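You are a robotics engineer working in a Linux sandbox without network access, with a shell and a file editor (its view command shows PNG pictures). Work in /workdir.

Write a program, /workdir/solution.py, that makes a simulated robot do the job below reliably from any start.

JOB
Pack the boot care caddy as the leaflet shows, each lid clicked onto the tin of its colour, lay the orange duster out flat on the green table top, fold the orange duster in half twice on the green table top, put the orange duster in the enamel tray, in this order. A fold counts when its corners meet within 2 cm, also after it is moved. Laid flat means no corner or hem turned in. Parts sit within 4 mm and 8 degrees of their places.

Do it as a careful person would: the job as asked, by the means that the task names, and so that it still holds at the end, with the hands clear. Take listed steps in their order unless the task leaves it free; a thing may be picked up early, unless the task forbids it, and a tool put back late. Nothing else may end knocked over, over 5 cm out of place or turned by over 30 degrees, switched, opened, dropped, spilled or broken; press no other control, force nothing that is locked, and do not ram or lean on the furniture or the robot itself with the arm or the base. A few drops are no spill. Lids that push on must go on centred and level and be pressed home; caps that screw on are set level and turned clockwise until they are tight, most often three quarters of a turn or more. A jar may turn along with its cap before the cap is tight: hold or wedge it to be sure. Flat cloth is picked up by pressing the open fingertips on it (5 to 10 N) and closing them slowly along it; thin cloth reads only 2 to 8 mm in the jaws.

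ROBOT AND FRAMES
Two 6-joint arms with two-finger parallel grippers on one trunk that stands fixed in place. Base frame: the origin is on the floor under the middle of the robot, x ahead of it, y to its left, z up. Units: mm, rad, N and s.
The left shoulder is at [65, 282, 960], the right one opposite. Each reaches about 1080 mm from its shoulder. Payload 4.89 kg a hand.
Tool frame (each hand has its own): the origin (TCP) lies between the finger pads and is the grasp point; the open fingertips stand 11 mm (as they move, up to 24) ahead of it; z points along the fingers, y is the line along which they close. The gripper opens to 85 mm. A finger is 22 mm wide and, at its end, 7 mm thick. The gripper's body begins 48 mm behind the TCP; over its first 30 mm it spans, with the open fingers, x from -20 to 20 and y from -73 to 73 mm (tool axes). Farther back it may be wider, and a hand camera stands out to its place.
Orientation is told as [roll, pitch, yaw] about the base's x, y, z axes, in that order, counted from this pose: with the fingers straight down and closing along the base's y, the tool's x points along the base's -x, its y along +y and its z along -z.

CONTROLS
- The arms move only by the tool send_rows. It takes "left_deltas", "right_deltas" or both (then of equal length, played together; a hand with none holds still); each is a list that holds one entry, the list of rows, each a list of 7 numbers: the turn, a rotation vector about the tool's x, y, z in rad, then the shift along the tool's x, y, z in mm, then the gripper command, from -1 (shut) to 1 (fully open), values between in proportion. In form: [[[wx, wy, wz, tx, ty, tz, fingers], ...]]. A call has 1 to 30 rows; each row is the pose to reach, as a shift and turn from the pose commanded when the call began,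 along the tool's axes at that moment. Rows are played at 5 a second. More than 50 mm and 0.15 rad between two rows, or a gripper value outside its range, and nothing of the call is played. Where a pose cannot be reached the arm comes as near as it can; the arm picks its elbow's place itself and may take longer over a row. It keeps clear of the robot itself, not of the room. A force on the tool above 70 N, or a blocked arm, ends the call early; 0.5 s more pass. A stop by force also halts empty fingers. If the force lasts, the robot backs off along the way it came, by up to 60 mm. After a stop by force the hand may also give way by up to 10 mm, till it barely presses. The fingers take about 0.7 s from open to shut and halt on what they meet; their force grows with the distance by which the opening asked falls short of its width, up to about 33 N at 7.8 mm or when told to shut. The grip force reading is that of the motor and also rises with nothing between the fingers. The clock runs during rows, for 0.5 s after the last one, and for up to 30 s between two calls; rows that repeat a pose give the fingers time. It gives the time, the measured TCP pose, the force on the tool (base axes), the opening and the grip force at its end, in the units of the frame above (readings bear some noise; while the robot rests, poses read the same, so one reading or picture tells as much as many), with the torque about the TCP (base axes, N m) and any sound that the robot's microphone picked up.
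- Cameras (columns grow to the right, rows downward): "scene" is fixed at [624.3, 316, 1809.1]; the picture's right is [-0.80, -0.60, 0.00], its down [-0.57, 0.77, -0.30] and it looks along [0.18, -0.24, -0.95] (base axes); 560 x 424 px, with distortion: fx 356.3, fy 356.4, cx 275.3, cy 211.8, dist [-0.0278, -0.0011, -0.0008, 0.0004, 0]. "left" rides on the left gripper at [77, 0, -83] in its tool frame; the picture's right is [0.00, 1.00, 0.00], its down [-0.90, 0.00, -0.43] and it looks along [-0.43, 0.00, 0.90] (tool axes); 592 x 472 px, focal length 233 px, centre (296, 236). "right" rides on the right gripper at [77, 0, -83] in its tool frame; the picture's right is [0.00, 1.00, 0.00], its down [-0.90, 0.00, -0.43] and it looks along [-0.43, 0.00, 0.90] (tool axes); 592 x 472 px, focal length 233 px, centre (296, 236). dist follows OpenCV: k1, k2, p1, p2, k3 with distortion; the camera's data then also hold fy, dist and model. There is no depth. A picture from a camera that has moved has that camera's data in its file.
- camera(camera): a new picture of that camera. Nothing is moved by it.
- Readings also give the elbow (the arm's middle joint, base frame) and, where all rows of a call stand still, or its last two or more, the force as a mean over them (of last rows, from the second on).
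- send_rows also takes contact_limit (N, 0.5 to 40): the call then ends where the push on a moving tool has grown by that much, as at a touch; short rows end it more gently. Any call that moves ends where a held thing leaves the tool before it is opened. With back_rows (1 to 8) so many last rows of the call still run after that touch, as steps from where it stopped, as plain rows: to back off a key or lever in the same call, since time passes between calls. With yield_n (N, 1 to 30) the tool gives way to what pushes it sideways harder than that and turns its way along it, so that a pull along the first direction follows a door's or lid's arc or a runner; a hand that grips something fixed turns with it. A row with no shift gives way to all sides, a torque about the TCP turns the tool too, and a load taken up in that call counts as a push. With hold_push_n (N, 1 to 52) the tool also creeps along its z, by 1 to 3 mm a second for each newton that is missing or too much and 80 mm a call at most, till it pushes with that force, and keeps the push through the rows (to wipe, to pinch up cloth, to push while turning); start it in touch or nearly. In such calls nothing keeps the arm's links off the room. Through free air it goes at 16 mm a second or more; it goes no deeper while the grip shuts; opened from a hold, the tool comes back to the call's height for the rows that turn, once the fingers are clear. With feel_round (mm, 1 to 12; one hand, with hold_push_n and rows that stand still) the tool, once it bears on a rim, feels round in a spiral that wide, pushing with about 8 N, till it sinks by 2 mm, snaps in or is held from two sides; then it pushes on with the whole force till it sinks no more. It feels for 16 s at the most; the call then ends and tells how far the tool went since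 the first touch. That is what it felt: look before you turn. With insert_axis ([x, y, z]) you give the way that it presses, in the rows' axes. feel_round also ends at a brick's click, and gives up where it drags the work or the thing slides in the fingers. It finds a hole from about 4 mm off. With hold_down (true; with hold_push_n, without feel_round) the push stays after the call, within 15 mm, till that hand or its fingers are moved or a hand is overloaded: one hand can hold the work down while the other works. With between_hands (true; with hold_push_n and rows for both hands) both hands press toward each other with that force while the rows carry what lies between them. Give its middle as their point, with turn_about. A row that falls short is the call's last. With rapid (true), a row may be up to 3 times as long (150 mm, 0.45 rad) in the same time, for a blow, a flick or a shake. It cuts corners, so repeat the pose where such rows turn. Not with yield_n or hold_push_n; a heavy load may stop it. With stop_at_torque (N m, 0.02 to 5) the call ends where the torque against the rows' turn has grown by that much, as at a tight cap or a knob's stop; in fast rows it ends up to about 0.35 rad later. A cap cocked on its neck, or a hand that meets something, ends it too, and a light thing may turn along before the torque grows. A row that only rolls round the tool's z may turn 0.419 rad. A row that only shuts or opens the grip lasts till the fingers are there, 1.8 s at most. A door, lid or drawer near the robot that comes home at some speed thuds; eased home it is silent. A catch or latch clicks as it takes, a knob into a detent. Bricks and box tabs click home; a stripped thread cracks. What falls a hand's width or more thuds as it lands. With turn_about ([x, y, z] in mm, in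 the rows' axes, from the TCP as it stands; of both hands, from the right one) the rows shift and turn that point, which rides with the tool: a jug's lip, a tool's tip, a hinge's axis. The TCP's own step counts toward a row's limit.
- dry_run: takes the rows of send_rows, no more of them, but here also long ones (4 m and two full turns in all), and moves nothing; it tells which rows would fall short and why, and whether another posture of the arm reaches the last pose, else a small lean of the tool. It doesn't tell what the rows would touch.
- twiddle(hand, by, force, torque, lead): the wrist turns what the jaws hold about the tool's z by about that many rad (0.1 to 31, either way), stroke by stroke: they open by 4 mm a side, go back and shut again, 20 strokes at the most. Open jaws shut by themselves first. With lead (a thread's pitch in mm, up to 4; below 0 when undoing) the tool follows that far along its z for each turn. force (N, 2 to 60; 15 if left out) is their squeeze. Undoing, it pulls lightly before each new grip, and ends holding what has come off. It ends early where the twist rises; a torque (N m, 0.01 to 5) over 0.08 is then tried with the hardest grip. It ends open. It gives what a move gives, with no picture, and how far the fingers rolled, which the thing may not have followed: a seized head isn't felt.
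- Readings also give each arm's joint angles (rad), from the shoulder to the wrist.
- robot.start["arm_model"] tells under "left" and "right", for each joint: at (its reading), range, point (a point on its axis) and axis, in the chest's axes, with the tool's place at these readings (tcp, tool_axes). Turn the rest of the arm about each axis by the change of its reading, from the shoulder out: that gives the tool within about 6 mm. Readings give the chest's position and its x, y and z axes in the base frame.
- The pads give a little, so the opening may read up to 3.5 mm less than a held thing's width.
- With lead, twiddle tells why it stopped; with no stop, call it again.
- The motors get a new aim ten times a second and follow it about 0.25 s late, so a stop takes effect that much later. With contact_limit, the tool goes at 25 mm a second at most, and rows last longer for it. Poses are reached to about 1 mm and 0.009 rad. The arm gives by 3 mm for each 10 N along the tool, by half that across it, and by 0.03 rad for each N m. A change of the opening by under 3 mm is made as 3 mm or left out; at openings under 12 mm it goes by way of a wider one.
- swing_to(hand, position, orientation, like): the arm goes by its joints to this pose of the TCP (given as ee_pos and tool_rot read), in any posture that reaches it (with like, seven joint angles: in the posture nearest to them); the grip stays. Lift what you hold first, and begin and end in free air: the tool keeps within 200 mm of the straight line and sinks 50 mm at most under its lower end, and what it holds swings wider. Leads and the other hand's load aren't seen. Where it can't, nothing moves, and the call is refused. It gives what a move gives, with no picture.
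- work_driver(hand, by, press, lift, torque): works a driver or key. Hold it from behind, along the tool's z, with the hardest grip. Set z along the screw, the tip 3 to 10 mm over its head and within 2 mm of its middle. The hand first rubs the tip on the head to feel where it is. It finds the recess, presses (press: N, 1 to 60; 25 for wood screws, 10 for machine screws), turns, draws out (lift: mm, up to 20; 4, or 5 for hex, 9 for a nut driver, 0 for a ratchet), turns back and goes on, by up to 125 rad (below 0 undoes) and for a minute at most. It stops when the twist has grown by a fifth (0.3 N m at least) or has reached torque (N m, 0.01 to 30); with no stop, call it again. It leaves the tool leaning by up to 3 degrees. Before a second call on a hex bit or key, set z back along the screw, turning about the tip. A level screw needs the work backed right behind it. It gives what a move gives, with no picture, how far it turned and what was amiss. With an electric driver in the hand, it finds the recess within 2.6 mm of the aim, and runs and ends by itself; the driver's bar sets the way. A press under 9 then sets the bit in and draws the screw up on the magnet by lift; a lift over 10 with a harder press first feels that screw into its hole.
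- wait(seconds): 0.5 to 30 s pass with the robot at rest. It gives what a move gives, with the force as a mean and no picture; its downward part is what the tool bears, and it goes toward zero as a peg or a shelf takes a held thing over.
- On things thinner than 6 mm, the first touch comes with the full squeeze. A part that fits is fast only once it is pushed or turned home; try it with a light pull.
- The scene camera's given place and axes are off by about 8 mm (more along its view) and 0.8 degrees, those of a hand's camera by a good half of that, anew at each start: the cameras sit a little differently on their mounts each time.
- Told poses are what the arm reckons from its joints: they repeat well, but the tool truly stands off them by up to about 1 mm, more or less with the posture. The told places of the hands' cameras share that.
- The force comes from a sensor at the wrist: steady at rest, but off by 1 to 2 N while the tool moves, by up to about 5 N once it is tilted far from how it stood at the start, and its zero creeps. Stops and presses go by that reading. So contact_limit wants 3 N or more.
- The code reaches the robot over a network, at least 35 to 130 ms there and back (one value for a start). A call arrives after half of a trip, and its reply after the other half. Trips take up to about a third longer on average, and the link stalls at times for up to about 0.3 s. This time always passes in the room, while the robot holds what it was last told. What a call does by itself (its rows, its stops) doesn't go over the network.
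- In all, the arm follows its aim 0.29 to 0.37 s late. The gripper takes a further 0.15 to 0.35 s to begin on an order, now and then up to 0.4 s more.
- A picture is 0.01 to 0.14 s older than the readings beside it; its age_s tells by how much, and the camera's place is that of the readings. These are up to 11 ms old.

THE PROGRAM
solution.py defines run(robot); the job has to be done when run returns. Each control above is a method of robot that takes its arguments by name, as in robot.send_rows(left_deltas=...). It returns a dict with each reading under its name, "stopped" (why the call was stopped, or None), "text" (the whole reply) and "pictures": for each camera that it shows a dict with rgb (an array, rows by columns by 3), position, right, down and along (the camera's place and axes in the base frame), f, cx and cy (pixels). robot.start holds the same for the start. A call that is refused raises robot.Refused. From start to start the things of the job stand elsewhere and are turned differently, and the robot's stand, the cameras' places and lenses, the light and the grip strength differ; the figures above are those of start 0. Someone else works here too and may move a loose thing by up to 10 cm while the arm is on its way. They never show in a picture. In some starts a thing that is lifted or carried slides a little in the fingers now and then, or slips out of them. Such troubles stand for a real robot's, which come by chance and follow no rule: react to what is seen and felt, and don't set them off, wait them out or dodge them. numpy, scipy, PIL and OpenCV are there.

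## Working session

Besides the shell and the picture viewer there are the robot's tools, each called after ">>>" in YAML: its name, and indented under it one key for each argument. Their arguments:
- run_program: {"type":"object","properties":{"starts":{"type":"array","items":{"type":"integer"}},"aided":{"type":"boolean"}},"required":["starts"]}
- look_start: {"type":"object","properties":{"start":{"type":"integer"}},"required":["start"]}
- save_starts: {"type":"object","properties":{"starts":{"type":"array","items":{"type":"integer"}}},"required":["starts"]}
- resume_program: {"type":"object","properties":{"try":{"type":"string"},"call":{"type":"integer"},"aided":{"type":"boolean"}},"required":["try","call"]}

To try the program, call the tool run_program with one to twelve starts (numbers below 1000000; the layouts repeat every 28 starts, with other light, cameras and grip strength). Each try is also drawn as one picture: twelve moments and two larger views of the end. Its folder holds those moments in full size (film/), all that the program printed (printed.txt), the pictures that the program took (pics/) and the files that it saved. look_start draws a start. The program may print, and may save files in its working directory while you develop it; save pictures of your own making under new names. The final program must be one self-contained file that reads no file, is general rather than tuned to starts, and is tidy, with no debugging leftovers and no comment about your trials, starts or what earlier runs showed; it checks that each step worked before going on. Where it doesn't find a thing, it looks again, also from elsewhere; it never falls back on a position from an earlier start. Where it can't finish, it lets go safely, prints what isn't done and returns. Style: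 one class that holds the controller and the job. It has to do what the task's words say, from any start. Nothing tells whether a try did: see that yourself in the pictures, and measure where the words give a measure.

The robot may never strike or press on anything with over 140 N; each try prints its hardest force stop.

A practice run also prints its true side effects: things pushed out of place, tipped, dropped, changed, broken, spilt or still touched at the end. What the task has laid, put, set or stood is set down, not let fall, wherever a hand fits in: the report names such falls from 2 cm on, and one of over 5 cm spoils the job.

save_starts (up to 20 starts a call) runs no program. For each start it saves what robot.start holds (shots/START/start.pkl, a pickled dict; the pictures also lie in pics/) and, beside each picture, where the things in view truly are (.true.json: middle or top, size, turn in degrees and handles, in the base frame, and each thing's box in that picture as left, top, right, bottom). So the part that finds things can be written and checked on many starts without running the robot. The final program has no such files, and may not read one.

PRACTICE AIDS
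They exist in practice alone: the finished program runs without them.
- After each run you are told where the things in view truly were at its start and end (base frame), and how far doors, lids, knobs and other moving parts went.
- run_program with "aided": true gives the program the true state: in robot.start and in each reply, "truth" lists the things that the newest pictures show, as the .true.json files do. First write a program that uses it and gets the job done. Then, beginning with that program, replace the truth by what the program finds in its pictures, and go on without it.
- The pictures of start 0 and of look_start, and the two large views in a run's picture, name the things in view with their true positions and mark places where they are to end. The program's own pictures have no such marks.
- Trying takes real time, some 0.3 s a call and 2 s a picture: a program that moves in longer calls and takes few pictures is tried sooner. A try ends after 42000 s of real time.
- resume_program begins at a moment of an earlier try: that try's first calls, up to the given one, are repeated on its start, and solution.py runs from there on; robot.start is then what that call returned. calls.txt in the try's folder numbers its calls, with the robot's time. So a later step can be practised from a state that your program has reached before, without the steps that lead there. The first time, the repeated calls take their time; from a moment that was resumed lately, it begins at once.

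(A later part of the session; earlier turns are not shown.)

```bash
cd /workdir && sed -n 1,400p src/f_cloth.py
```

```text
    # ---------------------------------------------------------------- seeing the duster and the tray

    def orange(self, view, places, level):
        """Where a view shows the duster's colour, the caddy apart, and where it shows anything."""
        tone, shown = self.plan_view(view, places, TABLE + level)
        orange = (shown & (self.likeness(tone, "cloth") > 0.5)).astype(np.uint8)
        step = places[1, 0, 0] - places[0, 0, 0]
        margin = 4 if view.camera in self.calibrated else 14
        for name, (position, axes) in self.things.items():
            half_x, half_y, height = np.add(SIZE[shape_of(name)], margin)
            box = position + np.array(list(itertools.product((-half_x, half_x), (-half_y, half_y), (0, height)))) @ axes.T
            shadow = view.eye + (box - view.eye) * (TABLE + level - view.eye[2]) / (box - view.eye)[:, 2:]
            if name != TRAY:
                hull = cv2.convexHull(((shadow[:, 1::-1] - places[0, 0, ::-1]) / step).astype(np.int32))
                cv2.fillConvexPoly(orange, hull, 0)
        return cv2.medianBlur(orange, 3), shown

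    def silhouette(self, view, centre):
        """The outline of the duster as a view shows it, counter-clockwise, with a point every millimetre."""
        places = self.grid(centre, 340, 1)
        orange, shown = self.orange(view, places, 2.0)
        local = (places @ self.table.axes[:2, :2])
        orange *= np.all((local > self.table.low - 25) & (local < self.table.high), -1)
        contours, _ = cv2.findContours(orange, cv2.RETR_EXTERNAL, cv2.CHAIN_APPROX_NONE)
        contour = max(contours, key=cv2.contourArea, default=None)
        if contour is None or cv2.contourArea(contour) < 10000:
            return None
        contour = contour[:, 0, ::-1]
        cut = ndimage.binary_dilation(np.pad(~shown[1:-1, 1:-1], 1, constant_values=True), iterations=3)
        rim = ndimage.gaussian_filter1d(places[0, 0] + contour, 1.5, axis=0, mode="wrap")
        area = cv2.contourArea(rim.astype(np.float32), oriented=True)
        rim = np.concatenate([rim, rim[:1]])[::int(np.sign(area))]
        walked = np.concatenate([[0], np.cumsum(np.linalg.norm(np.diff(rim, axis=0), axis=1))])
        rim = np.stack([np.interp(np.arange(int(walked[-1])), walked, rim[:, k]) for k in (0, 1)], 1)
        moments = cv2.moments(rim.astype(np.float32))
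        return SimpleNamespace(rim=rim, area=abs(area), cut=cut[tuple(contour.T)].sum() > 8, view=view,
                               centre=np.array([moments["m10"], moments["m01"]]) / moments["m00"])

    def spot_duster(self, views):
        """Where the views show the largest patch of the duster's colour on the table."""
        places = self.grid((700, 0), 900, 5)
        local = places @ self.table.axes[:2, :2]
        inside = np.all((local > self.table.low) & (local < self.table.high - 20), -1)
        patches = []
        for view in views:
            labels, count = ndimage.label(self.orange(view, places, 15)[0] * inside)
            patches += [places[labels == label + 1] for label in range(count)]
        largest = max(patches, key=len, default=[])
        return largest.mean(0) if len(largest) > 250 else None

    def see_duster(self):
        """Looks at the duster from above until all of it is in the picture, searching the table if need be."""
        spots = self.table_spots()[::3]
        for attempt in range(8):
            if self.duster is None:
                spot = spots[attempt % len(spots)]
                hand = "left" if spot[1] > -100 else "right"
                self.park(OTHER[hand])
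                self.duster = self.spot_duster([self.look_at(hand, spot, 420, opening=85), self.look("scene")])
                continue
            target = at(self.duster, TABLE)
            hand = self.packer if np.linalg.norm(target - self.shoulder(self.packer)) < 1020 else OTHER[self.packer]
            self.park(OTHER[hand])
            seen = self.silhouette(self.look_at(hand, target, 340 + 25 * min(attempt, 3), opening=85), target)
            self.dbg_cloth(seen)  #DBG
            self.duster = seen and seen.centre
            if seen and (not seen.cut or attempt > 2):
                return seen
        raise RuntimeError("the duster is not to be seen")

    def fit_tray(self, view, pose):
        """Fits the tray to a view, allowing for a camera that sits higher or lower than it is told."""
        fit = self.fit(view, TRAY, pose, self.level_freedoms("tray", 10), slight=[(0, 0, 25, 0, 0, 0)])
        self.dbg_tray(fit)  #DBG
        if fit and fit.support > 0.6 and fit.shown > 0.7 and abs(fit.pose[0][2] - TABLE) < 20:
            fit.pose = at(fit.pose[0], TABLE), fit.pose[1]
            return fit

    def see_tray(self, views):
        """Finds the tray, going to look at the likeliest places of it in the views.
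        A camera that sees it for the first time is calibrated on it."""
        guesses = [guess for view in views for guess in self.guess_blocks(view, TRAY, (700, 0), 700)
                   if self.on_table(guess[1], -60)]
        places = [self.things[TRAY][0]] if TRAY in self.things else []
        places += [guess[1] for guess in sorted(guesses, key=lambda guess: -guess[0])[:3]]
        for place in places + self.table_spots()[::2]:
            for _ in range(2):
                hand = "left" if place[1] > 0 else "right"
                self.park(OTHER[hand])
                view = self.look_at(hand, place, 340, opening=85)
                guesses = [guess for guess in self.guess_blocks(view, TRAY, place, 330) if self.on_table(guess[1], -60)]
                if not guesses:
                    break
                score, place, yaw = guesses[0]
                fits = [self.fit_tray(view, (place, spin(yaw + quarter))) for quarter in (0, np.pi / 2)]
                fit = min(filter(None, fits), key=lambda fit: fit.error, default=None)
                if score > 0.5 and fit:
                    if hand not in self.calibrated:
                        fits = [fit] + [self.fit_tray(self.look_at(hand, place, 280, twist), fit.pose) for twist in (-1.3, 1.3)]
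                        self.calibrate(hand, [(TRAY, fit) for fit in fits if fit])
                        self.aim(view)
                        fit = self.fit_tray(view, fit.pose) or fit
                    self.things[TRAY] = fit.pose
                    return view
        raise RuntimeError("the tray is not to be seen")

    @staticmethod
    def corner(rim, index):
        """The tip of the outline near a point of it, and the directions of the edges after and before."""
        lines = []
        for way in (1, -1):
            points = rim[(index + way * np.arange(8, 45)) % len(rim)]
            direction = np.linalg.svd(points - points.mean(0))[2][0]
            lines.append((points.mean(0), direction * np.sign(direction @ (points[-1] - points[0]))))
        (first, after), (second, before) = lines
        tip = first + after * np.linalg.lstsq(np.stack([after, -before], 1), second - first, rcond=None)[0][0]
        blunt = np.linalg.norm(rim - tip, axis=1).min()
        angle = (heading(before) - heading(after)) % (2 * np.pi)
        return SimpleNamespace(tip=tip if blunt < 6 else rim[index], index=index, blunt=blunt, angle=angle,
                               inward=toward(heading(after) + angle / 2))

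    def corners(self, rim):
        """The outline's corners, in their order."""
        ahead, behind = np.roll(rim, -18, 0) - rim, rim - np.roll(rim, 18, 0)
        bend = wrap(heading(ahead.T) - heading(behind.T))
        sharpest = (bend == ndimage.maximum_filter1d(bend, 45, mode="wrap")) & (bend > 0.6)
        found = [self.corner(rim, index) for index in np.flatnonzero(sharpest)]
        return [corner for corner in found if corner.angle < 2.3 and depth_in(rim, corner.tip + 55 * corner.inward) > 12]

    # ---------------------------------------------------------------- choosing where to work

    def map_ground(self, views):
        """Maps how far each place is from the end of the bare table, and from things that stand on it."""
        places = self.grid((700, 0), 900, 4)
        bare = ndimage.binary_closing(self.bare_table(views, places), iterations=3)
        for name in (CADDY, TRAY):
            position, axes = self.things[name]
            bare &= distance_to(shape_of(name), (np.dstack([places, 0 * bare + TABLE + 9]) - position) @ axes) > 0
        local = places @ self.table.axes[:2, :2]
        self.table.low[1] = np.percentile(local[bare][:, 1], 0.4)
        clear = bare | (local[..., 1] < self.table.low[1] + 12) & (local[..., 1] > self.table.low[1] - 200)
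        self.ground = places, *(4 * (ndimage.distance_transform_edt(free) - ndimage.distance_transform_edt(~free))
                                for free in (bare, clear))

    def site(self, lying, passing, hands, facing):
        """The best origin and heading for a lay, whose points must lie on the bare table or pass clear of things
        or be reached by a hand. It should head so far round from straight away from the robot."""
        places, bare, clear = self.ground
        origins = places[(bare > 30) & (np.linalg.norm(places, axis=-1) < 1050)][::3]
        best = None
        for yaw in heading(self.table.axes[:, 0]) + np.radians(np.arange(0, 360, 5)):
            askew = abs(wrap(yaw - facing - heading(origins.T)))
            near, askew = origins[askew < 0.8], askew[askew < 0.8]
            if not len(near):
                continue

            def placed(points):
                return near[:, None] + np.array(points) @ spin(yaw)[:2, :2].T

            cost = 25 * askew ** 2
            for layer, points, enough in ((clear, passing, 20), (bare, lying, 30)):
                spots = np.moveaxis(placed(points) - places[0, 0], -1, 0) / 4
                room = ndimage.map_coordinates(layer, spots, order=1, mode="nearest").min(1)
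                cost += 0.5 * np.maximum(enough - room, 0) + 3 * np.maximum(10 - room, 0)
            for hand, points in hands.items():
                far = np.linalg.norm(placed(points) - self.shoulder(hand)[:2], axis=-1)
                cost += (np.maximum(abs(far - 620) - 180, 0) ** 2).sum(1) / 1200
            if best is None or cost.min() < best[0]:
                best = cost.min(), near[cost.argmin()], yaw, room[cost.argmin()]
        self.P('site', best[0], best[1], np.degrees(wrap(best[2])), best[3])  #DBG
        return best[1:]

    def make_room(self):
        """Pushes the caddy back by a little, and square to the table's edge, with the sides of both fingers."""
        hand, (position, axes), back = self.packer, self.things[CADDY], self.table.axes[:, 1]
        depth = min(46, self.table.back - 105 - position @ back)
        goal = position + (depth - 58 - 10) * back + 13 * UP
        start = goal - (depth + 12 + 60 * abs(axes[:, 0] @ back)) * back
        stance = heading(back), 0.35 * np.cross(back, UP)
        self.sweep({hand: (start + 130 * UP, *stance)}, {hand: (start + 20 * UP, *stance)}, opening=85, settle=1)
        self.sweep({hand: (start - 14 * UP + 14 * 0.35 * back, *stance)}, {hand: (goal - 14 * UP + 14 * 0.35 * back, *stance)},
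                   contact_limit=25)
        self.dbg2('pushed')  #DBG
        self.sweep({hand: (goal - 25 * back, *stance)}, {hand: (goal - 40 * back + 110 * UP, *stance)})
        self.things[CADDY] = position + depth * back, self.table.axes * ((1, 1, 1) if axes[:, 1] @ back > 0 else (-1, -1, 1))
        self.things.update({name: self.seat(name) for name in self.packed})
        view = self.look_at(hand, self.things[CADDY][0], 260, opening=85)
        self.see_caddy(view, {name: self.seat(name) for name in self.packed})

    def choose_bench(self):
        """Chooses the place on the table where the duster is to be laid out; tells how much room it leaves."""
        back, half = self.table.axes[:, 1], SHEET / 2
        middle = 0.6 * self.things[CADDY][0] + 0.4 * self.things[TRAY][0]
        middle += back * (self.table.low[1] + 190 - middle @ back)
        self.map_ground([self.look_at(self.packer, middle, 420, twist, opening=85) for twist in (-0.9, 0.9)])
        places, bare, _ = self.ground
        ahead, aside = back[:2], -self.table.axes[:2, 0]
        edges = self.table.low[1] * ahead + np.arange(-900, 900, 4)[:, None] * aside
        points = edges[:, None] + patch((35, SHEET + 7), (-half, half)) @ (ahead, aside)
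        room = ndimage.map_coordinates(bare, np.moveaxis(points - places[0, 0], -1, 0) / 4, order=1, mode="nearest").min(1)
        cost = 0.5 * np.maximum(30 - room, 0) + 3 * np.maximum(10 - room, 0)
        for (hand, side), along in itertools.product(SIDE.items(), (0, 270)):
            far = np.linalg.norm(edges + along * ahead + side * 120 * aside - self.shoulder(hand)[:2], axis=-1)
            cost += np.maximum(abs(far - 620) - 180, 0) ** 2 / 1200
        edge = edges[cost.argmin()]
        self.bench = SimpleNamespace(edge=edge, centre=edge + (half + 7) * ahead, ahead=ahead, aside=aside)
        self.P('bench', edge, cost.min(), room[cost.argmin()])  #DBG
        return room[cost.argmin()]

    def prepare_bench(self):
        """Finds the tray and the duster, and clears a place to work."""
        self.park(self.packer)
        views = [self.look("scene")]
        views.append(self.see_tray(views))
        self.duster = self.spot_duster(views)
        self.park(OTHER[self.packer])
        if self.choose_bench() < 14:
            self.make_room()
            self.choose_bench()

    # ---------------------------------------------------------------- handling cloth

    def tip(self, hand):
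        """Where a hand's fingertips are when they are shut."""
        position, axes = self.pose(hand)
        return position + fingertip(0) * axes[:, 2]

    def leaned(self, hand, tip, axes):
        """The tool's pose with its shut fingertips at a place, leaning outward as far as the arm needs."""
        outward = np.cross(unit((tip - self.shoulder(hand)) * (1, 1, 0)), UP)
        lean, change = 0.0, 1.2
        for _ in range(10):
            tool = turn(lean * outward) @ axes
            pose = tip - fingertip(0) * tool[:, 2], tool
            short = self.posture(hand, pose)[0] > 806
            if not short and lean == 0:
                break
            change /= 2
            lean += change if short else -change
        return pose

    def sweep(self, *stations, step=35.0, opening=None, settle=0, **options):
        """Leads the fingertips of one hand or both through stations: {hand: (place, yaw, lean)}."""
        now = {}
        for hand in stations[0]:
            lean, yaw = split(self.pose(hand)[1])
            place, goal = stations[0][hand][:2]
            likely = self.posture(hand, self.pose(hand))[2] - self.posture(hand, (place, tool_axes(goal)))[2]
            now[hand] = self.tip(hand), goal - likely - wrap(goal - yaw - likely), lean
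        dense = {hand: [] for hand in now}
        for start, goal in zip((now,) + stations, stations):
            for hand, share in itertools.product(now, np.linspace(0, 1, 240)):
                tip, yaw, lean = (a + share * (b - a) for a, b in zip(start[hand], goal[hand]))
                dense[hand].append(self.leaned(hand, tip, turn(lean) @ tool_axes(yaw)))
        effort = np.max([[max(np.linalg.norm(b[0] - a[0]) / step, np.linalg.norm(b[1] - a[1]) / 0.17)
                          for a, b in zip(poses, poses[1:])] for poses in dense.values()], 0).cumsum()
        picks = 1 + np.searchsorted(effort, np.linspace(0, effort[-1], int(effort[-1]) + 2)[1:] - 1e-9)
        picks = np.concatenate([picks, np.full(settle, picks[-1])])
        return self.play({hand: [(*poses[pick], self.opening[hand] if opening is None else float(opening))
                                 for pick in picks] for hand, poses in dense.items()}, **options)

    def stances(self, hand, place, inward, swing, opening):
        """The ways in which a hand can stand with its fingers in a row along a direction and turn by swing afterwards."""
        ways = []
        for flip, pitch in itertools.product((-1, 1), np.radians(np.arange(-40, 41, 5))):
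            yaw = heading(inward) + flip * np.pi / 2
            axes = tool_axes(yaw, pitch)
            tip = at(place + 7 * np.clip(6 * pitch, -1, 1) * toward(yaw), TABLE + 11 * abs(np.sin(pitch)))
            pose = tip - fingertip(0) * axes[:, 2], axes
            rolls = [self.posture(hand, (pose[0], tool_axes(yaw + share * swing)))[2] for share in (0, 0.5, 1)]
            room = self.room(pose, opening, self.things)
            if self.reaches(hand, pose, 6) and max(np.abs(rolls)) < 2.6 and np.ptp(rolls) < abs(swing) + 0.1 and room > 0:
                cost = 40 * abs(pitch) + max(np.abs(rolls)) + 2 * max(8 - room, 0)
                ways.append(SimpleNamespace(cost=cost, tip=tip, pose=pose, yaw=yaw, flip=flip, pitch=pitch))
        return sorted(ways, key=lambda way: way.cost)

    def touch_down(self, spots, opening, force, clear=20.0):
        """Presses the fingertips of one hand or both on cloth. A spot is the place between the fingers,
        the direction of their row, and how far the hand is to turn afterwards. Gives the stances taken."""
        best = None
        for ways in itertools.product(*(self.stances(hand, *spot, opening) for hand, spot in spots.items())):
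            cost = sum(way.cost for way in ways)
            if best is None or cost < best[0]:
                gap = self.gap({**{hand: self.pose(hand) for hand in SIDE}, **{h: w.pose for h, w in zip(spots, ways)}})
                cost += 0.4 * max(45 - gap, 0)
                if gap > 20 and (best is None or cost < best[0]):
                    best = cost, dict(zip(spots, ways))
        self.dbg_spots(spots, best)  #DBG
        if best is None:
            raise RuntimeError("the hands cannot get at the duster")

        def above(height):
            return {hand: (way.tip + height * UP, way.yaw, split(way.pose[1])[0]) for hand, way in best[1].items()}

        for hand in sorted(spots, key=lambda hand: np.linalg.norm(self.tip(hand)[:2] - spots[hand][0])):
            self.sweep({hand: above(135)[hand]}, step=45, opening=opening)
        self.sweep(above(clear), settle=1)
        self.sweep(above(4), contact_limit=6)
        self.play({hand: [(*self.pose(hand), opening)] * 4 for hand in spots}, hold_push_n=force)
        return best[1]

    def rise(self, hands):
        self.play({hand: [(*self.within_reach(hand, raised(self.pose(hand), rise)), self.opening[hand])
                          for rise in (10, 25, 50, 85, 125)] for hand in hands})

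    def pinch(self, spots, opening, drift=0.0, twist=0.0, clear=20.0):
        """Pinches cloth with one hand or both, the fingers' row twisted so far from each spot's direction.
        While they close, the hand drifts by a share of their way: at a half, the inner finger stays where it is.
        A hand that has caught nothing rises again."""
        ways = self.touch_down({hand: (place, toward(heading(inward) + twist), swing)
                                for hand, (place, inward, swing) in spots.items()}, opening, 6.0, clear)
        self.dbg2('pressed')  #DBG
        for _ in range(6):
            opening = min(opening, max(self.width(hand) for hand in spots))
            widths = [*np.arange(opening, 2.5, -4.0)[1:], 0, 0, 0]
            if not self.play({hand: [(self.pose(hand)[0] + at(inward, 0) * (opening - width) * drift, self.pose(hand)[1], width)
                                     for width in widths] for hand, (_, inward, _) in spots.items()}, hold_push_n=6.0):
                break
        self.dbg2('pinched')  #DBG
        self.pinched.update({hand: way.flip * np.pi / 2 + twist for hand, way in ways.items()})
        empty = [hand for hand in spots if not 1.4 < self.width(hand) < 25]
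        if empty:
            self.play({hand: [(*raised(self.pose(hand), 8), 0.0)] for hand in empty})
            self.let_go(empty)
        return not empty

    def check_grip(self):
        if any(self.width(hand) < 0.8 for hand in self.pinched):
            raise RuntimeError("the duster is not in the fingers")

    def inward(self, hand):
        """The heading from a pinching hand into the cloth."""
        return split(self.pose(hand)[1])[1] - self.pinched[hand]

    def let_go(self, hands):
        self.play({hand: [(*self.pose(hand), opening) for opening in (15.0, 30.0, 40.0, 40.0, 40.0)] for hand in hands})
        for hand in hands:
            del self.pinched[hand]
        self.rise(hands)

    def carry(self, *stations, **options):
        """Leads the pinching hands through stations: {hand: (place, heading of the pinch)}. They turn as far
        as the wrists allow, and two hands lean away from each other as far as the arms need."""
        yaws, full = {hand: split(self.pose(hand)[1])[1] for hand in stations[0]}, []
        neutral = {}
        for hand, yaw in yaws.items():
            _, bearing, roll, _ = self.posture(hand, (self.tip(hand), tool_axes(yaw)))
            neutral[hand] = yaw + roll - bearing
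        for station in stations:
            for hand, (place, inward) in station.items():
                middle = neutral[hand] + self.posture(hand, (place, DOWNWARD))[1]
                yaws[hand] = np.clip(yaws[hand] + wrap(inward + self.pinched[hand] - yaws[hand]), middle - 2.7, middle + 2.7)
            leans = dict.fromkeys(station, np.zeros(3))
            for lean in np.arange(0, 0.6, 0.06) if len(station) == 2 else ():
                apart = heading(station["left"][0] - station["right"][0])
                leans = {hand: pointing(apart, -side * lean) for hand, side in SIDE.items()}
                if self.gap({hand: self.leaned(hand, station[hand][0], turn(leans[hand]) @ tool_axes(yaws[hand]))
                             for hand in SIDE}) > 30:
                    break
            full.append({hand: (place, yaws[hand], leans[hand]) for hand, (place, _) in station.items()})
        stopped = self.sweep(*full, **options)
        self.check_grip()
        if stopped and "contact_limit" not in options:
            raise RuntimeError(stopped)
        return stopped

    def span(self):
        return (self.tip("left") - self.tip("right"))[:2] if len(self.pinched) == 2 else np.zeros(2)

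    def hang(self, place, height, across, inwards):
        """Lifts the duster so high and takes it to a place, with the line from the right hand to the left one
        heading across, and the pinches on these headings."""
        hands, span = list(self.pinched), self.span()
        middle, half = np.mean([self.tip(hand)[:2] for hand in hands], 0), np.linalg.norm(span) / 2
        swing = wrap(across - heading(span)) if half else 0.0
        before = {hand: self.inward(hand) for hand in hands}
        turns = {hand: swing + (wrap(inwards[hand] - swing - before[hand]) if hand in inwards else 0) for hand in hands}

        def station(share, level):
            return {hand: (at(middle + share * (place - middle) + SIDE[hand] * half * toward(heading(span) + share * swing),
                              TABLE + level), before[hand] + share * turns[hand]) for hand in hands}

        self.carry(station(0, 100), step=20)
        self.carry(*[station(share, height) for share in np.linspace(0, 1, 5)], settle=2)

    def lay(self, origin, direction, course, slack=0.0):
        """Leads the hanging duster along a course of distances from an origin and heights over the table."""
        span = self.span() - slack * unit(self.span())
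        self.carry(*[{hand: (at(origin + along * direction + SIDE[hand] * span / 2, TABLE + height), self.inward(hand))
                      for hand in self.pinched} for along, height in course], step=25, settle=1)
        self.dbg2('laid')  #DBG

    def glide(self, places, pivot, course, force=5.0):
        """Slides and turns the duster under the shut fingertips of both hands, which press on these places.
        The course lists where the pivot goes and how far the duster has turned by then."""
        row = toward(heading(places["left"] - places["right"]) + np.pi / 2)
        self.touch_down({hand: (place, row, course[-1][1]) for hand, place in places.items()}, 0.0, force)
        steps = [(pivot, 0.0)]
        for goal, swing in course:
```

```bash
cd /workdir && sed -n 400,776p src/f_cloth.py
```

```text
        for goal, swing in course:
            start, turned = steps[-1]
            count = int(max(np.linalg.norm(goal - start) / 15, abs(swing - turned) / 0.1)) + 1
            steps += [(start + share * (goal - start), turned + share * (swing - turned))
                      for share in np.arange(1, count + 1) / count]
        self.play({hand: [(at(place, 0) + spin(swing) @ (self.pose(hand)[0] - at(pivot, 0)), spin(swing) @ self.pose(hand)[1], 0.0)
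                          for place, swing in steps[1:] + steps[-1:]] for hand in places}, hold_push_n=force)
        self.dbg2('glided')  #DBG
        self.rise(places)
        self.duster = course[-1][0]

    # ---------------------------------------------------------------- opening the duster out

    def pin(self, hand, place, direction, opening, force=20):
        """Holds something down at a place with the fingertips, which lean toward a heading to leave the other hand room."""
        stance = direction, pointing(direction, 0.55)
        tip = at(place, TABLE + 5) + (fingertip(0) - fingertip(opening)) * (turn(stance[1]) @ -UP)
        self.sweep({hand: (tip + at(-50 * toward(direction), 140), *stance)}, {hand: (tip + 20 * UP, *stance)},
                   opening=opening, step=45, settle=1)
        self.sweep({hand: (tip - 6 * UP, *stance)}, contact_limit=5)
        self.press(hand, force, 5, hold_down=True)
        self.dbg2('pinned')  #DBG

    def handholds(self, hand, seen, attempt):
        """Places to pinch the duster, with the direction of the fingers' row: a third of the way along
        a hem where a corner lies open, else at the tips of the heap."""
        tray, axes = self.things[TRAY]
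        corners = sorted(self.corners(seen.rim), key=lambda corner: np.linalg.norm(corner.tip - self.bench.edge))
        holds = []
        for corner, way in itertools.product(corners, (1, -1)) if attempt % 3 else ():
            hem = seen.rim[(corner.index + way * np.arange(120)) % len(seen.rim)] - corner.tip
            inward = way * toward(heading(hem[-1]) + np.pi / 2)
            if abs(corner.angle - np.pi / 2) < 0.25 and abs(hem @ inward).max() < 7:
                holds.append((corner.tip + 95 * unit(hem[-1]) + 22 * inward, unit(hem[-1]), 0.0))
        holds += [(corner.tip + 42 * corner.inward, corner.inward, 0.5) for corner in corners
                  if distance_to("tray", (at(corner.tip, TABLE + 9) - tray) @ axes) > 20]
        holds.append((seen.centre, self.bench.aside, 0.0))
        return [hold for hold in holds
                if self.stances(hand, *hold[:2], 0.0, 46) and (hold[0] - self.bench.edge) @ self.bench.ahead > 30]

    def lift_heap(self, seen, attempt):
        """Pinches the heaped duster and draws it up clear of the table; gives the hand.
        The other one holds the tray down where the cloth may have caught on its rim."""
        hand = min(SIDE, key=lambda hand: np.linalg.norm(seen.centre - self.shoulder(hand)[:2]))
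        self.park(OTHER[hand])
        holds = self.handholds(hand, seen, attempt)
        if not holds:
            raise RuntimeError("the hands cannot get at the duster")
        place, along, drift = holds[attempt // 2 % len(holds)]
        tray, axes = self.things[TRAY]
        caught = (distance_to("tray", (np.c_[seen.rim, 0 * seen.rim[:, 0] + TABLE + 9] - tray) @ axes).min() < 15
                  and np.linalg.norm(tray - self.shoulder(OTHER[hand])) < 1110)
        if caught:
            self.sweep({hand: (at(place, TABLE + 160), 0.0, np.zeros(3))}, step=45)
            outward = unit((tray - self.shoulder(OTHER[hand]))[:2])
            self.pin(OTHER[hand], tray[:2] - 25 * outward, heading(outward), 0, 35)
        if not self.pinch({hand: (place, along, 0.0)}, 46, drift, clear=45):
            raise RuntimeError("the duster was not caught")
        place = self.tip(hand)
        self.carry({hand: (at(place, TABLE + 170), self.inward(hand))}, step=18)
        self.carry({hand: (at(place, TABLE + 400), self.inward(hand))})
        if caught:
            self.move(OTHER[hand], raised(self.pose(OTHER[hand]), 60))
        self.park(OTHER[hand])
        return hand

    def trail(self, end, direction, length):
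        """Drags out on the table a duster that hangs by up to length, until the hands are at the end."""
        self.lay(end, direction, [(-length - 70, length + 15), (10 - length, length - 35), (-20, 22), (0, 12)])
        self.duster = end - direction * length / 2

    def pinch_trailing(self, hand, expected, direction, swing):
        """With the other hand still holding, finds the corner that trails against a direction and pinches it.
        Where the cloth does not rise, it tries the other way across."""
        seen = self.silhouette(self.look_at(hand, at(expected, TABLE), 300, opening=85), expected)
        self.dbg_cloth(seen)  #DBG
        if seen is None:
            raise RuntimeError("the duster's corner is not to be seen")
        corner = self.corner(seen.rim, np.argmin(seen.rim @ direction))
        for twist, opening in ((0, 48), (np.pi / 2, 48), (0, 72)):
            if self.pinch({hand: (corner.tip + (18 + opening / 2) * corner.inward, corner.inward, swing)},
                          opening, 0.0 if twist else 0.5, twist):
                return
        raise RuntimeError("the duster's corner was not caught")

    def take_hem(self, seen, attempt):
        """Gets two neighbouring corners of the heaped duster into the hands. Dragged from any point, it trails a corner;
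        dragged from that corner and that point, it trails the next. This goes on while a hand holds several layers."""
        older = self.lift_heap(seen, attempt)
        end, direction, _ = self.site(patch((-340, -200), (-50, 50)), patch((-440, 30), (-100, 100)),
                                      {older: [(0, 0), (-400, 0)], OTHER[older]: [(-280, 0)]}, SIDE[older] * 1.3)
        direction = toward(direction)
        self.carry({older: (at(end - 420 * direction, TABLE + 390), self.inward(older))}, settle=2)
        self.trail(end, direction, 350)
        self.pinch_trailing(OTHER[older], end - 280 * direction, direction, 0.0)
        for lap in range(3):
            side = SIDE[older]
            direction = heading(self.bench.ahead) - (0.6 if lap else 0.4) * side
            end = self.bench.centre + 80 * toward(direction)
            self.hang(end - 315 * toward(direction), 285, direction + np.pi / 2, {})
            self.trail(end, toward(direction), 245)
            self.let_go([older])
            self.pinch_trailing(older, self.tip(OTHER[older])[:2] - 230 * toward(direction - 0.5 * side),
                                toward(direction + 0.3 * side * bool(lap)), -0.5 * side)
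            older = OTHER[older]
            if self.width(older) < 2.7 and self.width(OTHER[older]) < 3.7:
                break

    def spread(self):
        """Stretches the duster between two neighbouring corners and lays it out toward the robot."""
        edge, ahead, aside = self.bench.edge, self.bench.ahead, self.bench.aside
        place, length = edge + 275 * ahead, SHEET - 50
        self.hang(place, length + 45, heading(aside), {hand: heading(-side * aside) for hand, side in SIDE.items()})
        self.carry({hand: (at(place + SIDE[hand] * 115 * aside, TABLE + length + 45), self.inward(hand)) for hand in SIDE},
                   contact_limit=4)
        self.dbg2('taut')  #DBG
        self.lay(edge, ahead, [(275, length + 12), (185, length - 45), (55, 22)], slack=6)
        self.let_go(list(SIDE))
        self.duster = self.bench.centre

    # ---------------------------------------------------------------- smoothing the duster

    def frame(self, seen):
        """The rectangle round the outline that is square to its straight stretches: its axes nearest to the bench's,
        its sides, how much of it the duster fills and how far the outline stays from its corners."""
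        chords = heading((np.roll(seen.rim, -15, 0) - np.roll(seen.rim, 15, 0)).T)
        yaws = heading(self.bench.ahead) + np.radians(np.arange(-45, 45, 0.5))
        yaw = yaws[np.exp(12 * np.cos(4 * (chords - yaws[:, None]))).sum(1).argmax()]
        axes = spin(yaw)[:2, :2]
        low, high = (seen.rim @ axes).min(0), (seen.rim @ axes).max(0)
        box = np.array(list(itertools.product(*zip(low, high)))) @ axes.T
        depth, width = high - low
        return SimpleNamespace(yaw=yaw, ahead=axes[:, 0], aside=axes[:, 1], centre=box.mean(0), depth=depth, width=width,
                               fill=seen.area / depth / width, miss=np.linalg.norm(seen.rim - box[:, None], axis=-1).min(1).max())

    def hem(self, seen, facing):
        """Where the hem that faces this way belongs: points along it, how far the duster stays from each,
        and how sharply the cloth is shaded where a flap turned over on top would lie."""
        axes = spin(facing)[:2, :2]
        low, high = np.percentile(seen.rim @ axes, (7, 93), axis=0)
        points = np.linspace((low[0] + SHEET, low[1]), (low[0] + SHEET, high[1]), 25) @ axes.T
        lack = np.array([max(-depth_in(seen.rim, point), 0) for point in points])
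        places = self.grid(seen.centre, 200, 2)
        out, along = np.moveaxis(places @ axes, -1, 0)
        depth = np.interp(along, (points @ axes)[:, 1], lack)
        inside = cv2.fillPoly(np.zeros(out.shape, np.uint8), [((seen.rim - places[0, 0])[:, ::-1] / 2).astype(np.int32)], 1)
        band = ndimage.binary_erosion(inside, iterations=5) & (depth > 0.3 * lack.max()) & (low[0] + SHEET - out < 2 * depth + 25)
        shading = ndimage.gaussian_gradient_magnitude(self.plan_view(seen.view, places, TABLE + 2)[0][..., 2], 0.7) / 2
        return SimpleNamespace(facing=facing, points=points, lack=lack, shading=np.percentile(np.append(shading[band], 0), 96))

    @staticmethod
    def on_cloth(seen, place):
        """A place, drawn toward the duster's middle until it lies well within the outline."""
        return next((spot for spot in np.linspace(place, seen.centre, 30) if depth_in(seen.rim, spot) > 22), seen.centre)

    def turn_round(self, seen, middle, swing):
        """Turns the duster on the table and takes its middle to the bench's, by way of the place with most room."""
        (places, bare, clear), goal = self.ground, self.bench.centre
        cost = (np.maximum(215 - clear, 0) + 0.3 * np.maximum(215 - bare, 0) + 0.1 * np.linalg.norm(places - goal, axis=-1)
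                + 5 * np.maximum(90 - (places - self.bench.edge) @ self.bench.ahead, 0))
        detour = (places[np.unravel_index(cost.argmin(), cost.shape)] - (middle + goal) / 2) * min(abs(swing), 1)
        row = toward(heading(self.bench.aside) - swing / 2)
        self.P('detour', detour)  #DBG
        self.glide({hand: self.on_cloth(seen, seen.centre + side * 105 * row) for hand, side in SIDE.items()}, middle,
                   [(middle + share * (goal - middle) + np.sin(np.pi * share) * detour, share * swing)
                    for share in np.linspace(0, 1, 7)[1:]])
        self.tried = [(facing + swing, method) for facing, method in self.tried]

    def wipe(self, seen, frame, hem):
        """Slides most of the duster out over the table's edge and back, which unrolls what is tucked under it."""
        edge, ahead = self.bench.edge, self.bench.ahead
        pivot = hem.points.mean(0) + SHEET / 2 * frame.ahead
        places = {hand: self.on_cloth(seen, pivot + 85 * frame.ahead + side * (frame.width / 2 - 40) * frame.aside)
                  for hand, side in SIDE.items()}
        swing = wrap(heading(ahead) - frame.yaw)
        out = edge + (25 - min((place - pivot) @ frame.ahead for place in places.values())) * ahead
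        self.glide(places, pivot, [(out, swing), (out, swing), (self.bench.centre, swing)])

    def comb(self, seen, frame, hem):
        """Pins one side of the duster and passes the other hand's fingertips outward just above it,
        which unrolls what is turned over on top."""
        outward, points, lack = toward(hem.facing), hem.points, hem.lack
        hand = "left" if outward @ self.bench.aside > 0 else "right"
        pin = self.on_cloth(seen, points.mean(0) - (SHEET - 25) * outward)
        self.pin(OTHER[hand], pin, hem.facing, 85)
        lanes = [lane for lane in range(0, len(points), 6) if lack[max(lane - 3, 0):lane + 4].max() > 0.25 * lack.max()]
        for lane in sorted(lanes, key=lambda lane: lack[lane]):
            start = pin + 100 * outward + 0.6 * (points[lane] - points.mean(0))
            way = unit(points[lane] - start)
            yaw = heading(way) - SIDE[hand] * np.pi / 2
            end = points[lane] + 15 * way
            while self.room(self.leaned(hand, at(end, TABLE + 3), tool_axes(yaw)), 0, self.things) < 5 < (end - start) @ way:
                end = end - 3 * way

            def station(place, height):
                return {hand: (at(place, TABLE + height), yaw, np.zeros(3))}

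            self.dbg_spots({hand: ((start + end) / 2, (end - start) / 46)}, None)  #DBG
            self.sweep(station(start, 50), station(start, 12), step=45, opening=0, settle=1)
            self.sweep(station(start + 5 * way, 3.2), station(end, 3.2), step=13, settle=1)
            self.sweep(station(end, 55))
        self.rise(SIDE)

    def smooth(self, seen):
        """Works on the side of the duster that lacks most, in a way that has not been tried there since it last grew.
        The side is turned to the robot for wiping and to the left or right for combing. Tells whether a way was left."""
        frame, ahead, ways = self.frame(seen), heading(self.bench.ahead), []
        if seen.area > self.largest + 0.015 * SHEET ** 2:
            self.largest, self.tried = seen.area, [way for way in self.tried[-1:] if way[1] == self.wipe]
        for facing in frame.yaw + np.arange(4) * np.pi / 2:
            hem = self.hem(seen, facing)
            flaw, on_top = np.ptp(hem.lack) + hem.lack.mean(), ramp(hem.shading, 0.025, 0.05)
            self.P(' side', round(np.degrees(wrap(facing))), round(flaw, 1), round(100 * hem.shading, 1), hem.lack[::3].round())  #DBG
            for method, goal, odds in ((self.wipe, np.pi, 1.0), (self.comb, np.pi / 2, 0.4 + 0.8 * on_top),
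                                       (self.comb, -np.pi / 2, 0.4 + 0.8 * on_top)):
                swing = wrap(ahead + goal - facing)
                if flaw > 5 and not any(method == used and abs(wrap(facing - faced)) < 0.8 for faced, used in self.tried):
                    ways.append((odds * flaw / (1 + 0.25 * abs(swing)), hem, swing, method))
        if ways:
            _, hem, swing, method = max(ways, key=lambda way: way[0])
            middle = hem.points.mean(0) - SHEET / 2 * toward(hem.facing)
            self.P('SMOOTH', method.__name__, round(np.degrees(wrap(hem.facing))), 'swing', round(np.degrees(swing)), self.bench.centre - middle)  #DBG
            if abs(swing) > 0.35 or np.linalg.norm(self.bench.centre - middle) > (90 if method == self.wipe else 40):
                self.turn_round(seen, middle, np.clip(swing, -1.7, 1.7))
            else:
                self.tried.append((hem.facing, method))
                method(seen, frame, hem)
        return bool(ways)

    def flatten(self, seen):
        if seen.area < 0.56 * SHEET ** 2 or not self.smooth(seen):
            self.largest, self.tried = 0.0, []
            self.take_hem(seen, next(self.lifts))
            self.spread()

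    # ---------------------------------------------------------------- folding

    def tip_over(self, direction, reach):
        """Lets go of a crease and nudges what stood between the fingers forward, without rubbing on it."""
        hands = list(self.pinched)
        self.pinched.clear()
        self.play({hand: [(*self.pose(hand), opening) for opening in (14.0, 26.0, 26.0, 26.0)] for hand in hands})
        self.play({hand: [(self.pose(hand)[0] + at(direction * share * reach, rise), self.pose(hand)[1], 26.0)
                          for share, rise in ((0.1, 7), (0.3, 10), (0.5, 10), (0.75, 10), (1, 12), (1, 20))] for hand in hands})
        self.rise(hands)

    def pinch_crease(self, spots, opening, thickness):
        """Raises a ridge at each spot; where a hand has not caught every layer, smooths them out again."""
        if not self.pinch(spots, opening) or min(self.width(hand) for hand in spots) < thickness:
            hands = list(self.pinched)
            self.pinched.clear()
            if hands:
                self.play({hand: [(*self.pose(hand), width) for width in np.arange(12.0, opening + 4, 6)] for hand in hands},
                          hold_push_n=6.0)
                self.rise(hands)
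            raise RuntimeError("the duster's crease was not caught")

    def fold(self, places, across, opening, thickness):
        """Lifts the duster by a crease through these places, so that its halves hang from it,
        and draws it back over the table's edge, which combs them even."""
        edge, ahead, aside = self.bench.edge, self.bench.ahead, self.bench.aside
        spots = {hand: (place, across, wrap(heading(ahead) - heading(across))) for hand, place in places.items()}
        self.pinch_crease(spots, opening, thickness)
        self.hang(edge - 40 * ahead, 170, heading(aside), dict.fromkeys(spots, heading(ahead)))
        self.dbg_hang()  #DBG
        self.lay(edge, ahead, [(-40, 35), (20, 30), (120, 15), (205, 6)])
        self.dbg_hang()  #DBG
        self.tip_over(ahead, 38)
        self.duster, self.crease = edge + 145 * ahead, ahead

    def fold_first(self, seen):
        """Squares the flat duster up on the bench if need be, else folds it."""
        frame, bench = self.frame(seen), self.bench
        swing = wrap(heading(bench.ahead) - frame.yaw)
        if abs(swing) > 0.2 or np.linalg.norm(frame.centre - bench.centre) > 40 or ((seen.rim - bench.edge) @ bench.ahead).min() < -2:
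            return self.turn_round(seen, frame.centre, swing)
        self.fold({hand: seen.centre + side * (SHEET / 2 - 37) * frame.aside for hand, side in SIDE.items()},
                  frame.ahead, 42, 1.5)

    def tray_hand(self):
        """The hand nearer to the tray; the other one is taken out of its way."""
        hand = min(SIDE, key=lambda hand: np.linalg.norm(self.things[TRAY][0] - self.shoulder(hand)))
        self.park(OTHER[hand])
        return hand

    def fold_second(self, seen):
        hand = self.tray_hand()
        self.fold({hand: seen.centre}, -SIDE[hand] * self.frame(seen).aside, 76, 3.2)

    def gateway(self):
        """The way from the bench into the tray: the middle of the rim, the direction there,
        and the place and direction in which the folded duster waits before it."""
        tray, axes = self.things[TRAY]
        along = self.bench.aside * np.sign((tray[:2] - self.bench.centre) @ self.bench.aside)
        half, into = max(((SIZE["tray"][k], sign * axes[:2, k]) for k in (0, 1) for sign in (-1, 1)),
                         key=lambda way: way[1] @ along)
        rim, lane = tray[:2] - half * into, unit(into + along)
        place = rim - 150 * lane
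        place += self.bench.ahead * max(100 - (place - self.bench.edge) @ self.bench.ahead, 0)
        return SimpleNamespace(rim=rim, into=into, half=half, lane=lane, place=place)

    def steer(self, hand, start, row, goal, swing):
        """Slides and turns the folded duster under the open fingertips."""
        self.touch_down({hand: (start, row, swing)}, 85.0, 5.0)
        position, axes = self.pose(hand)
        offset, count = position - at(start, position[2]), int(max(np.linalg.norm(goal - start) / 12, abs(swing) / 0.1)) + 1
        shares = np.minimum(np.arange(1, count + 3) / count, 1)
        self.play({hand: [(at(start + share * (goal - start), position[2]) + spin(share * swing) @ offset,
                           spin(share * swing) @ axes, 85.0) for share in shares]}, hold_push_n=5.0)
        self.rise([hand])
        self.duster, self.crease = goal, toward(heading(self.crease) + swing)

    def stow(self, seen):
        """Turns the folded duster's crease to face the tray. Once it does, turns it up and draws it
        over the rim into the tray, never lifting the duster clear."""
        self.see_tray([])
        hand, gate, frame = self.tray_hand(), self.gateway(), self.frame(seen)
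        front = max((frame.ahead, frame.aside, -frame.ahead, -frame.aside), key=lambda axis: axis @ self.crease)
        swing = wrap(heading(gate.lane) - heading(front))
        if abs(swing) > 0.25 or np.linalg.norm(seen.centre - gate.place) > 35:
            return self.steer(hand, seen.centre, toward(heading(front) + np.pi / 2), gate.place, swing)
        crease = seen.centre + front * np.percentile((seen.rim - seen.centre) @ front, 90)
        if not self.pinch({hand: (crease - 3 * front, -front, wrap(heading(gate.into) - heading(front)))}, 46, 0.5):
            raise RuntimeError("the folded duster was not caught")
        self.carry({hand: (at(crease - 6 * front, TABLE + 30), heading(-front))},
                   {hand: (at(gate.rim - 40 * gate.into, TABLE + 56), heading(-gate.into))}, step=20)
        self.lay(gate.rim, gate.into, [(40, 52), (110, 32), (gate.half + 52, 15)])
        self.tip_over(gate.into, 18)
        self.duster = self.things[TRAY][0][:2]

    def progress(self, seen, before):
        """How many of the duster's four steps are seen to be done, when so many were before the last move."""
        frame = self.frame(seen)
        corners = self.corners(seen.rim)
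        tray, axes = self.things[TRAY]
        self.P('frame', round(np.degrees(heading(frame.ahead)), 1), round(frame.depth), round(frame.width), 'fill', round(frame.fill, 3), 'miss', round(frame.miss), 'blunt', np.array([c.blunt for c in corners]), np.degrees([c.angle for c in corners]).round())  #DBG
        if seen.area > 0.94 * SHEET ** 2 and frame.miss < 15 and len(corners) == 4 and max(c.blunt for c in corners) < 6:
            return 1
        if before in (1, 2) and frame.depth < 175 and frame.width > 280 and frame.fill > 0.9:
            return 2
        if before in (2, 3) and max(frame.depth, frame.width) < 180 and frame.fill > 0.87:
            return 4 if before == 3 and np.all(abs((seen.rim - tray[:2]) @ axes[:2, :2]) < np.add(SIZE["tray"][:2], 5)) else 3
        return 0

    def put_down(self):
        """After a mishap, lays down on the bench whatever the hands still hold."""
        for hand in [hand for hand in self.pinched if self.width(hand) < 0.8]:
            self.let_go([hand])
            self.park(hand)
        if self.pinched:
            edge, ahead = self.bench.edge, self.bench.ahead
            middle = np.mean([self.tip(hand) for hand in self.pinched], 0)
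            height, self.duster = middle[2] - TABLE, middle[:2]
            if height > 30 or (middle[:2] - edge) @ ahead < 50:
                self.lay(middle[:2], ahead, [(0, max(height, 70))])
                self.lay(edge, ahead, [(110, max(height, 70)), (190, 15)])
                self.duster = self.bench.centre
            self.let_go(list(self.pinched))

    def finish_duster(self):
        """Takes the duster through its four steps, each time by what is seen; gives how many are done."""
        steps, done = (self.flatten, self.fold_first, self.fold_second, self.stow), 0
        for _ in range(ROUNDS):
            try:
                self.put_down()
                if self.bench is None:
                    self.prepare_bench()
                seen = self.see_duster()
                done = self.progress(seen, done)
                self.dbg_round(done)  #DBG
                if done == len(steps):
                    break
                steps[done](seen)
            except (RuntimeError, self.robot.Refused) as trouble:
                print("Trying again:", trouble)
                self.P('TROUBLE', trouble, traceback.format_exc().count('\n'), [f.name for f in traceback.extract_tb(trouble.__traceback__)])  #DBG
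        return done
```

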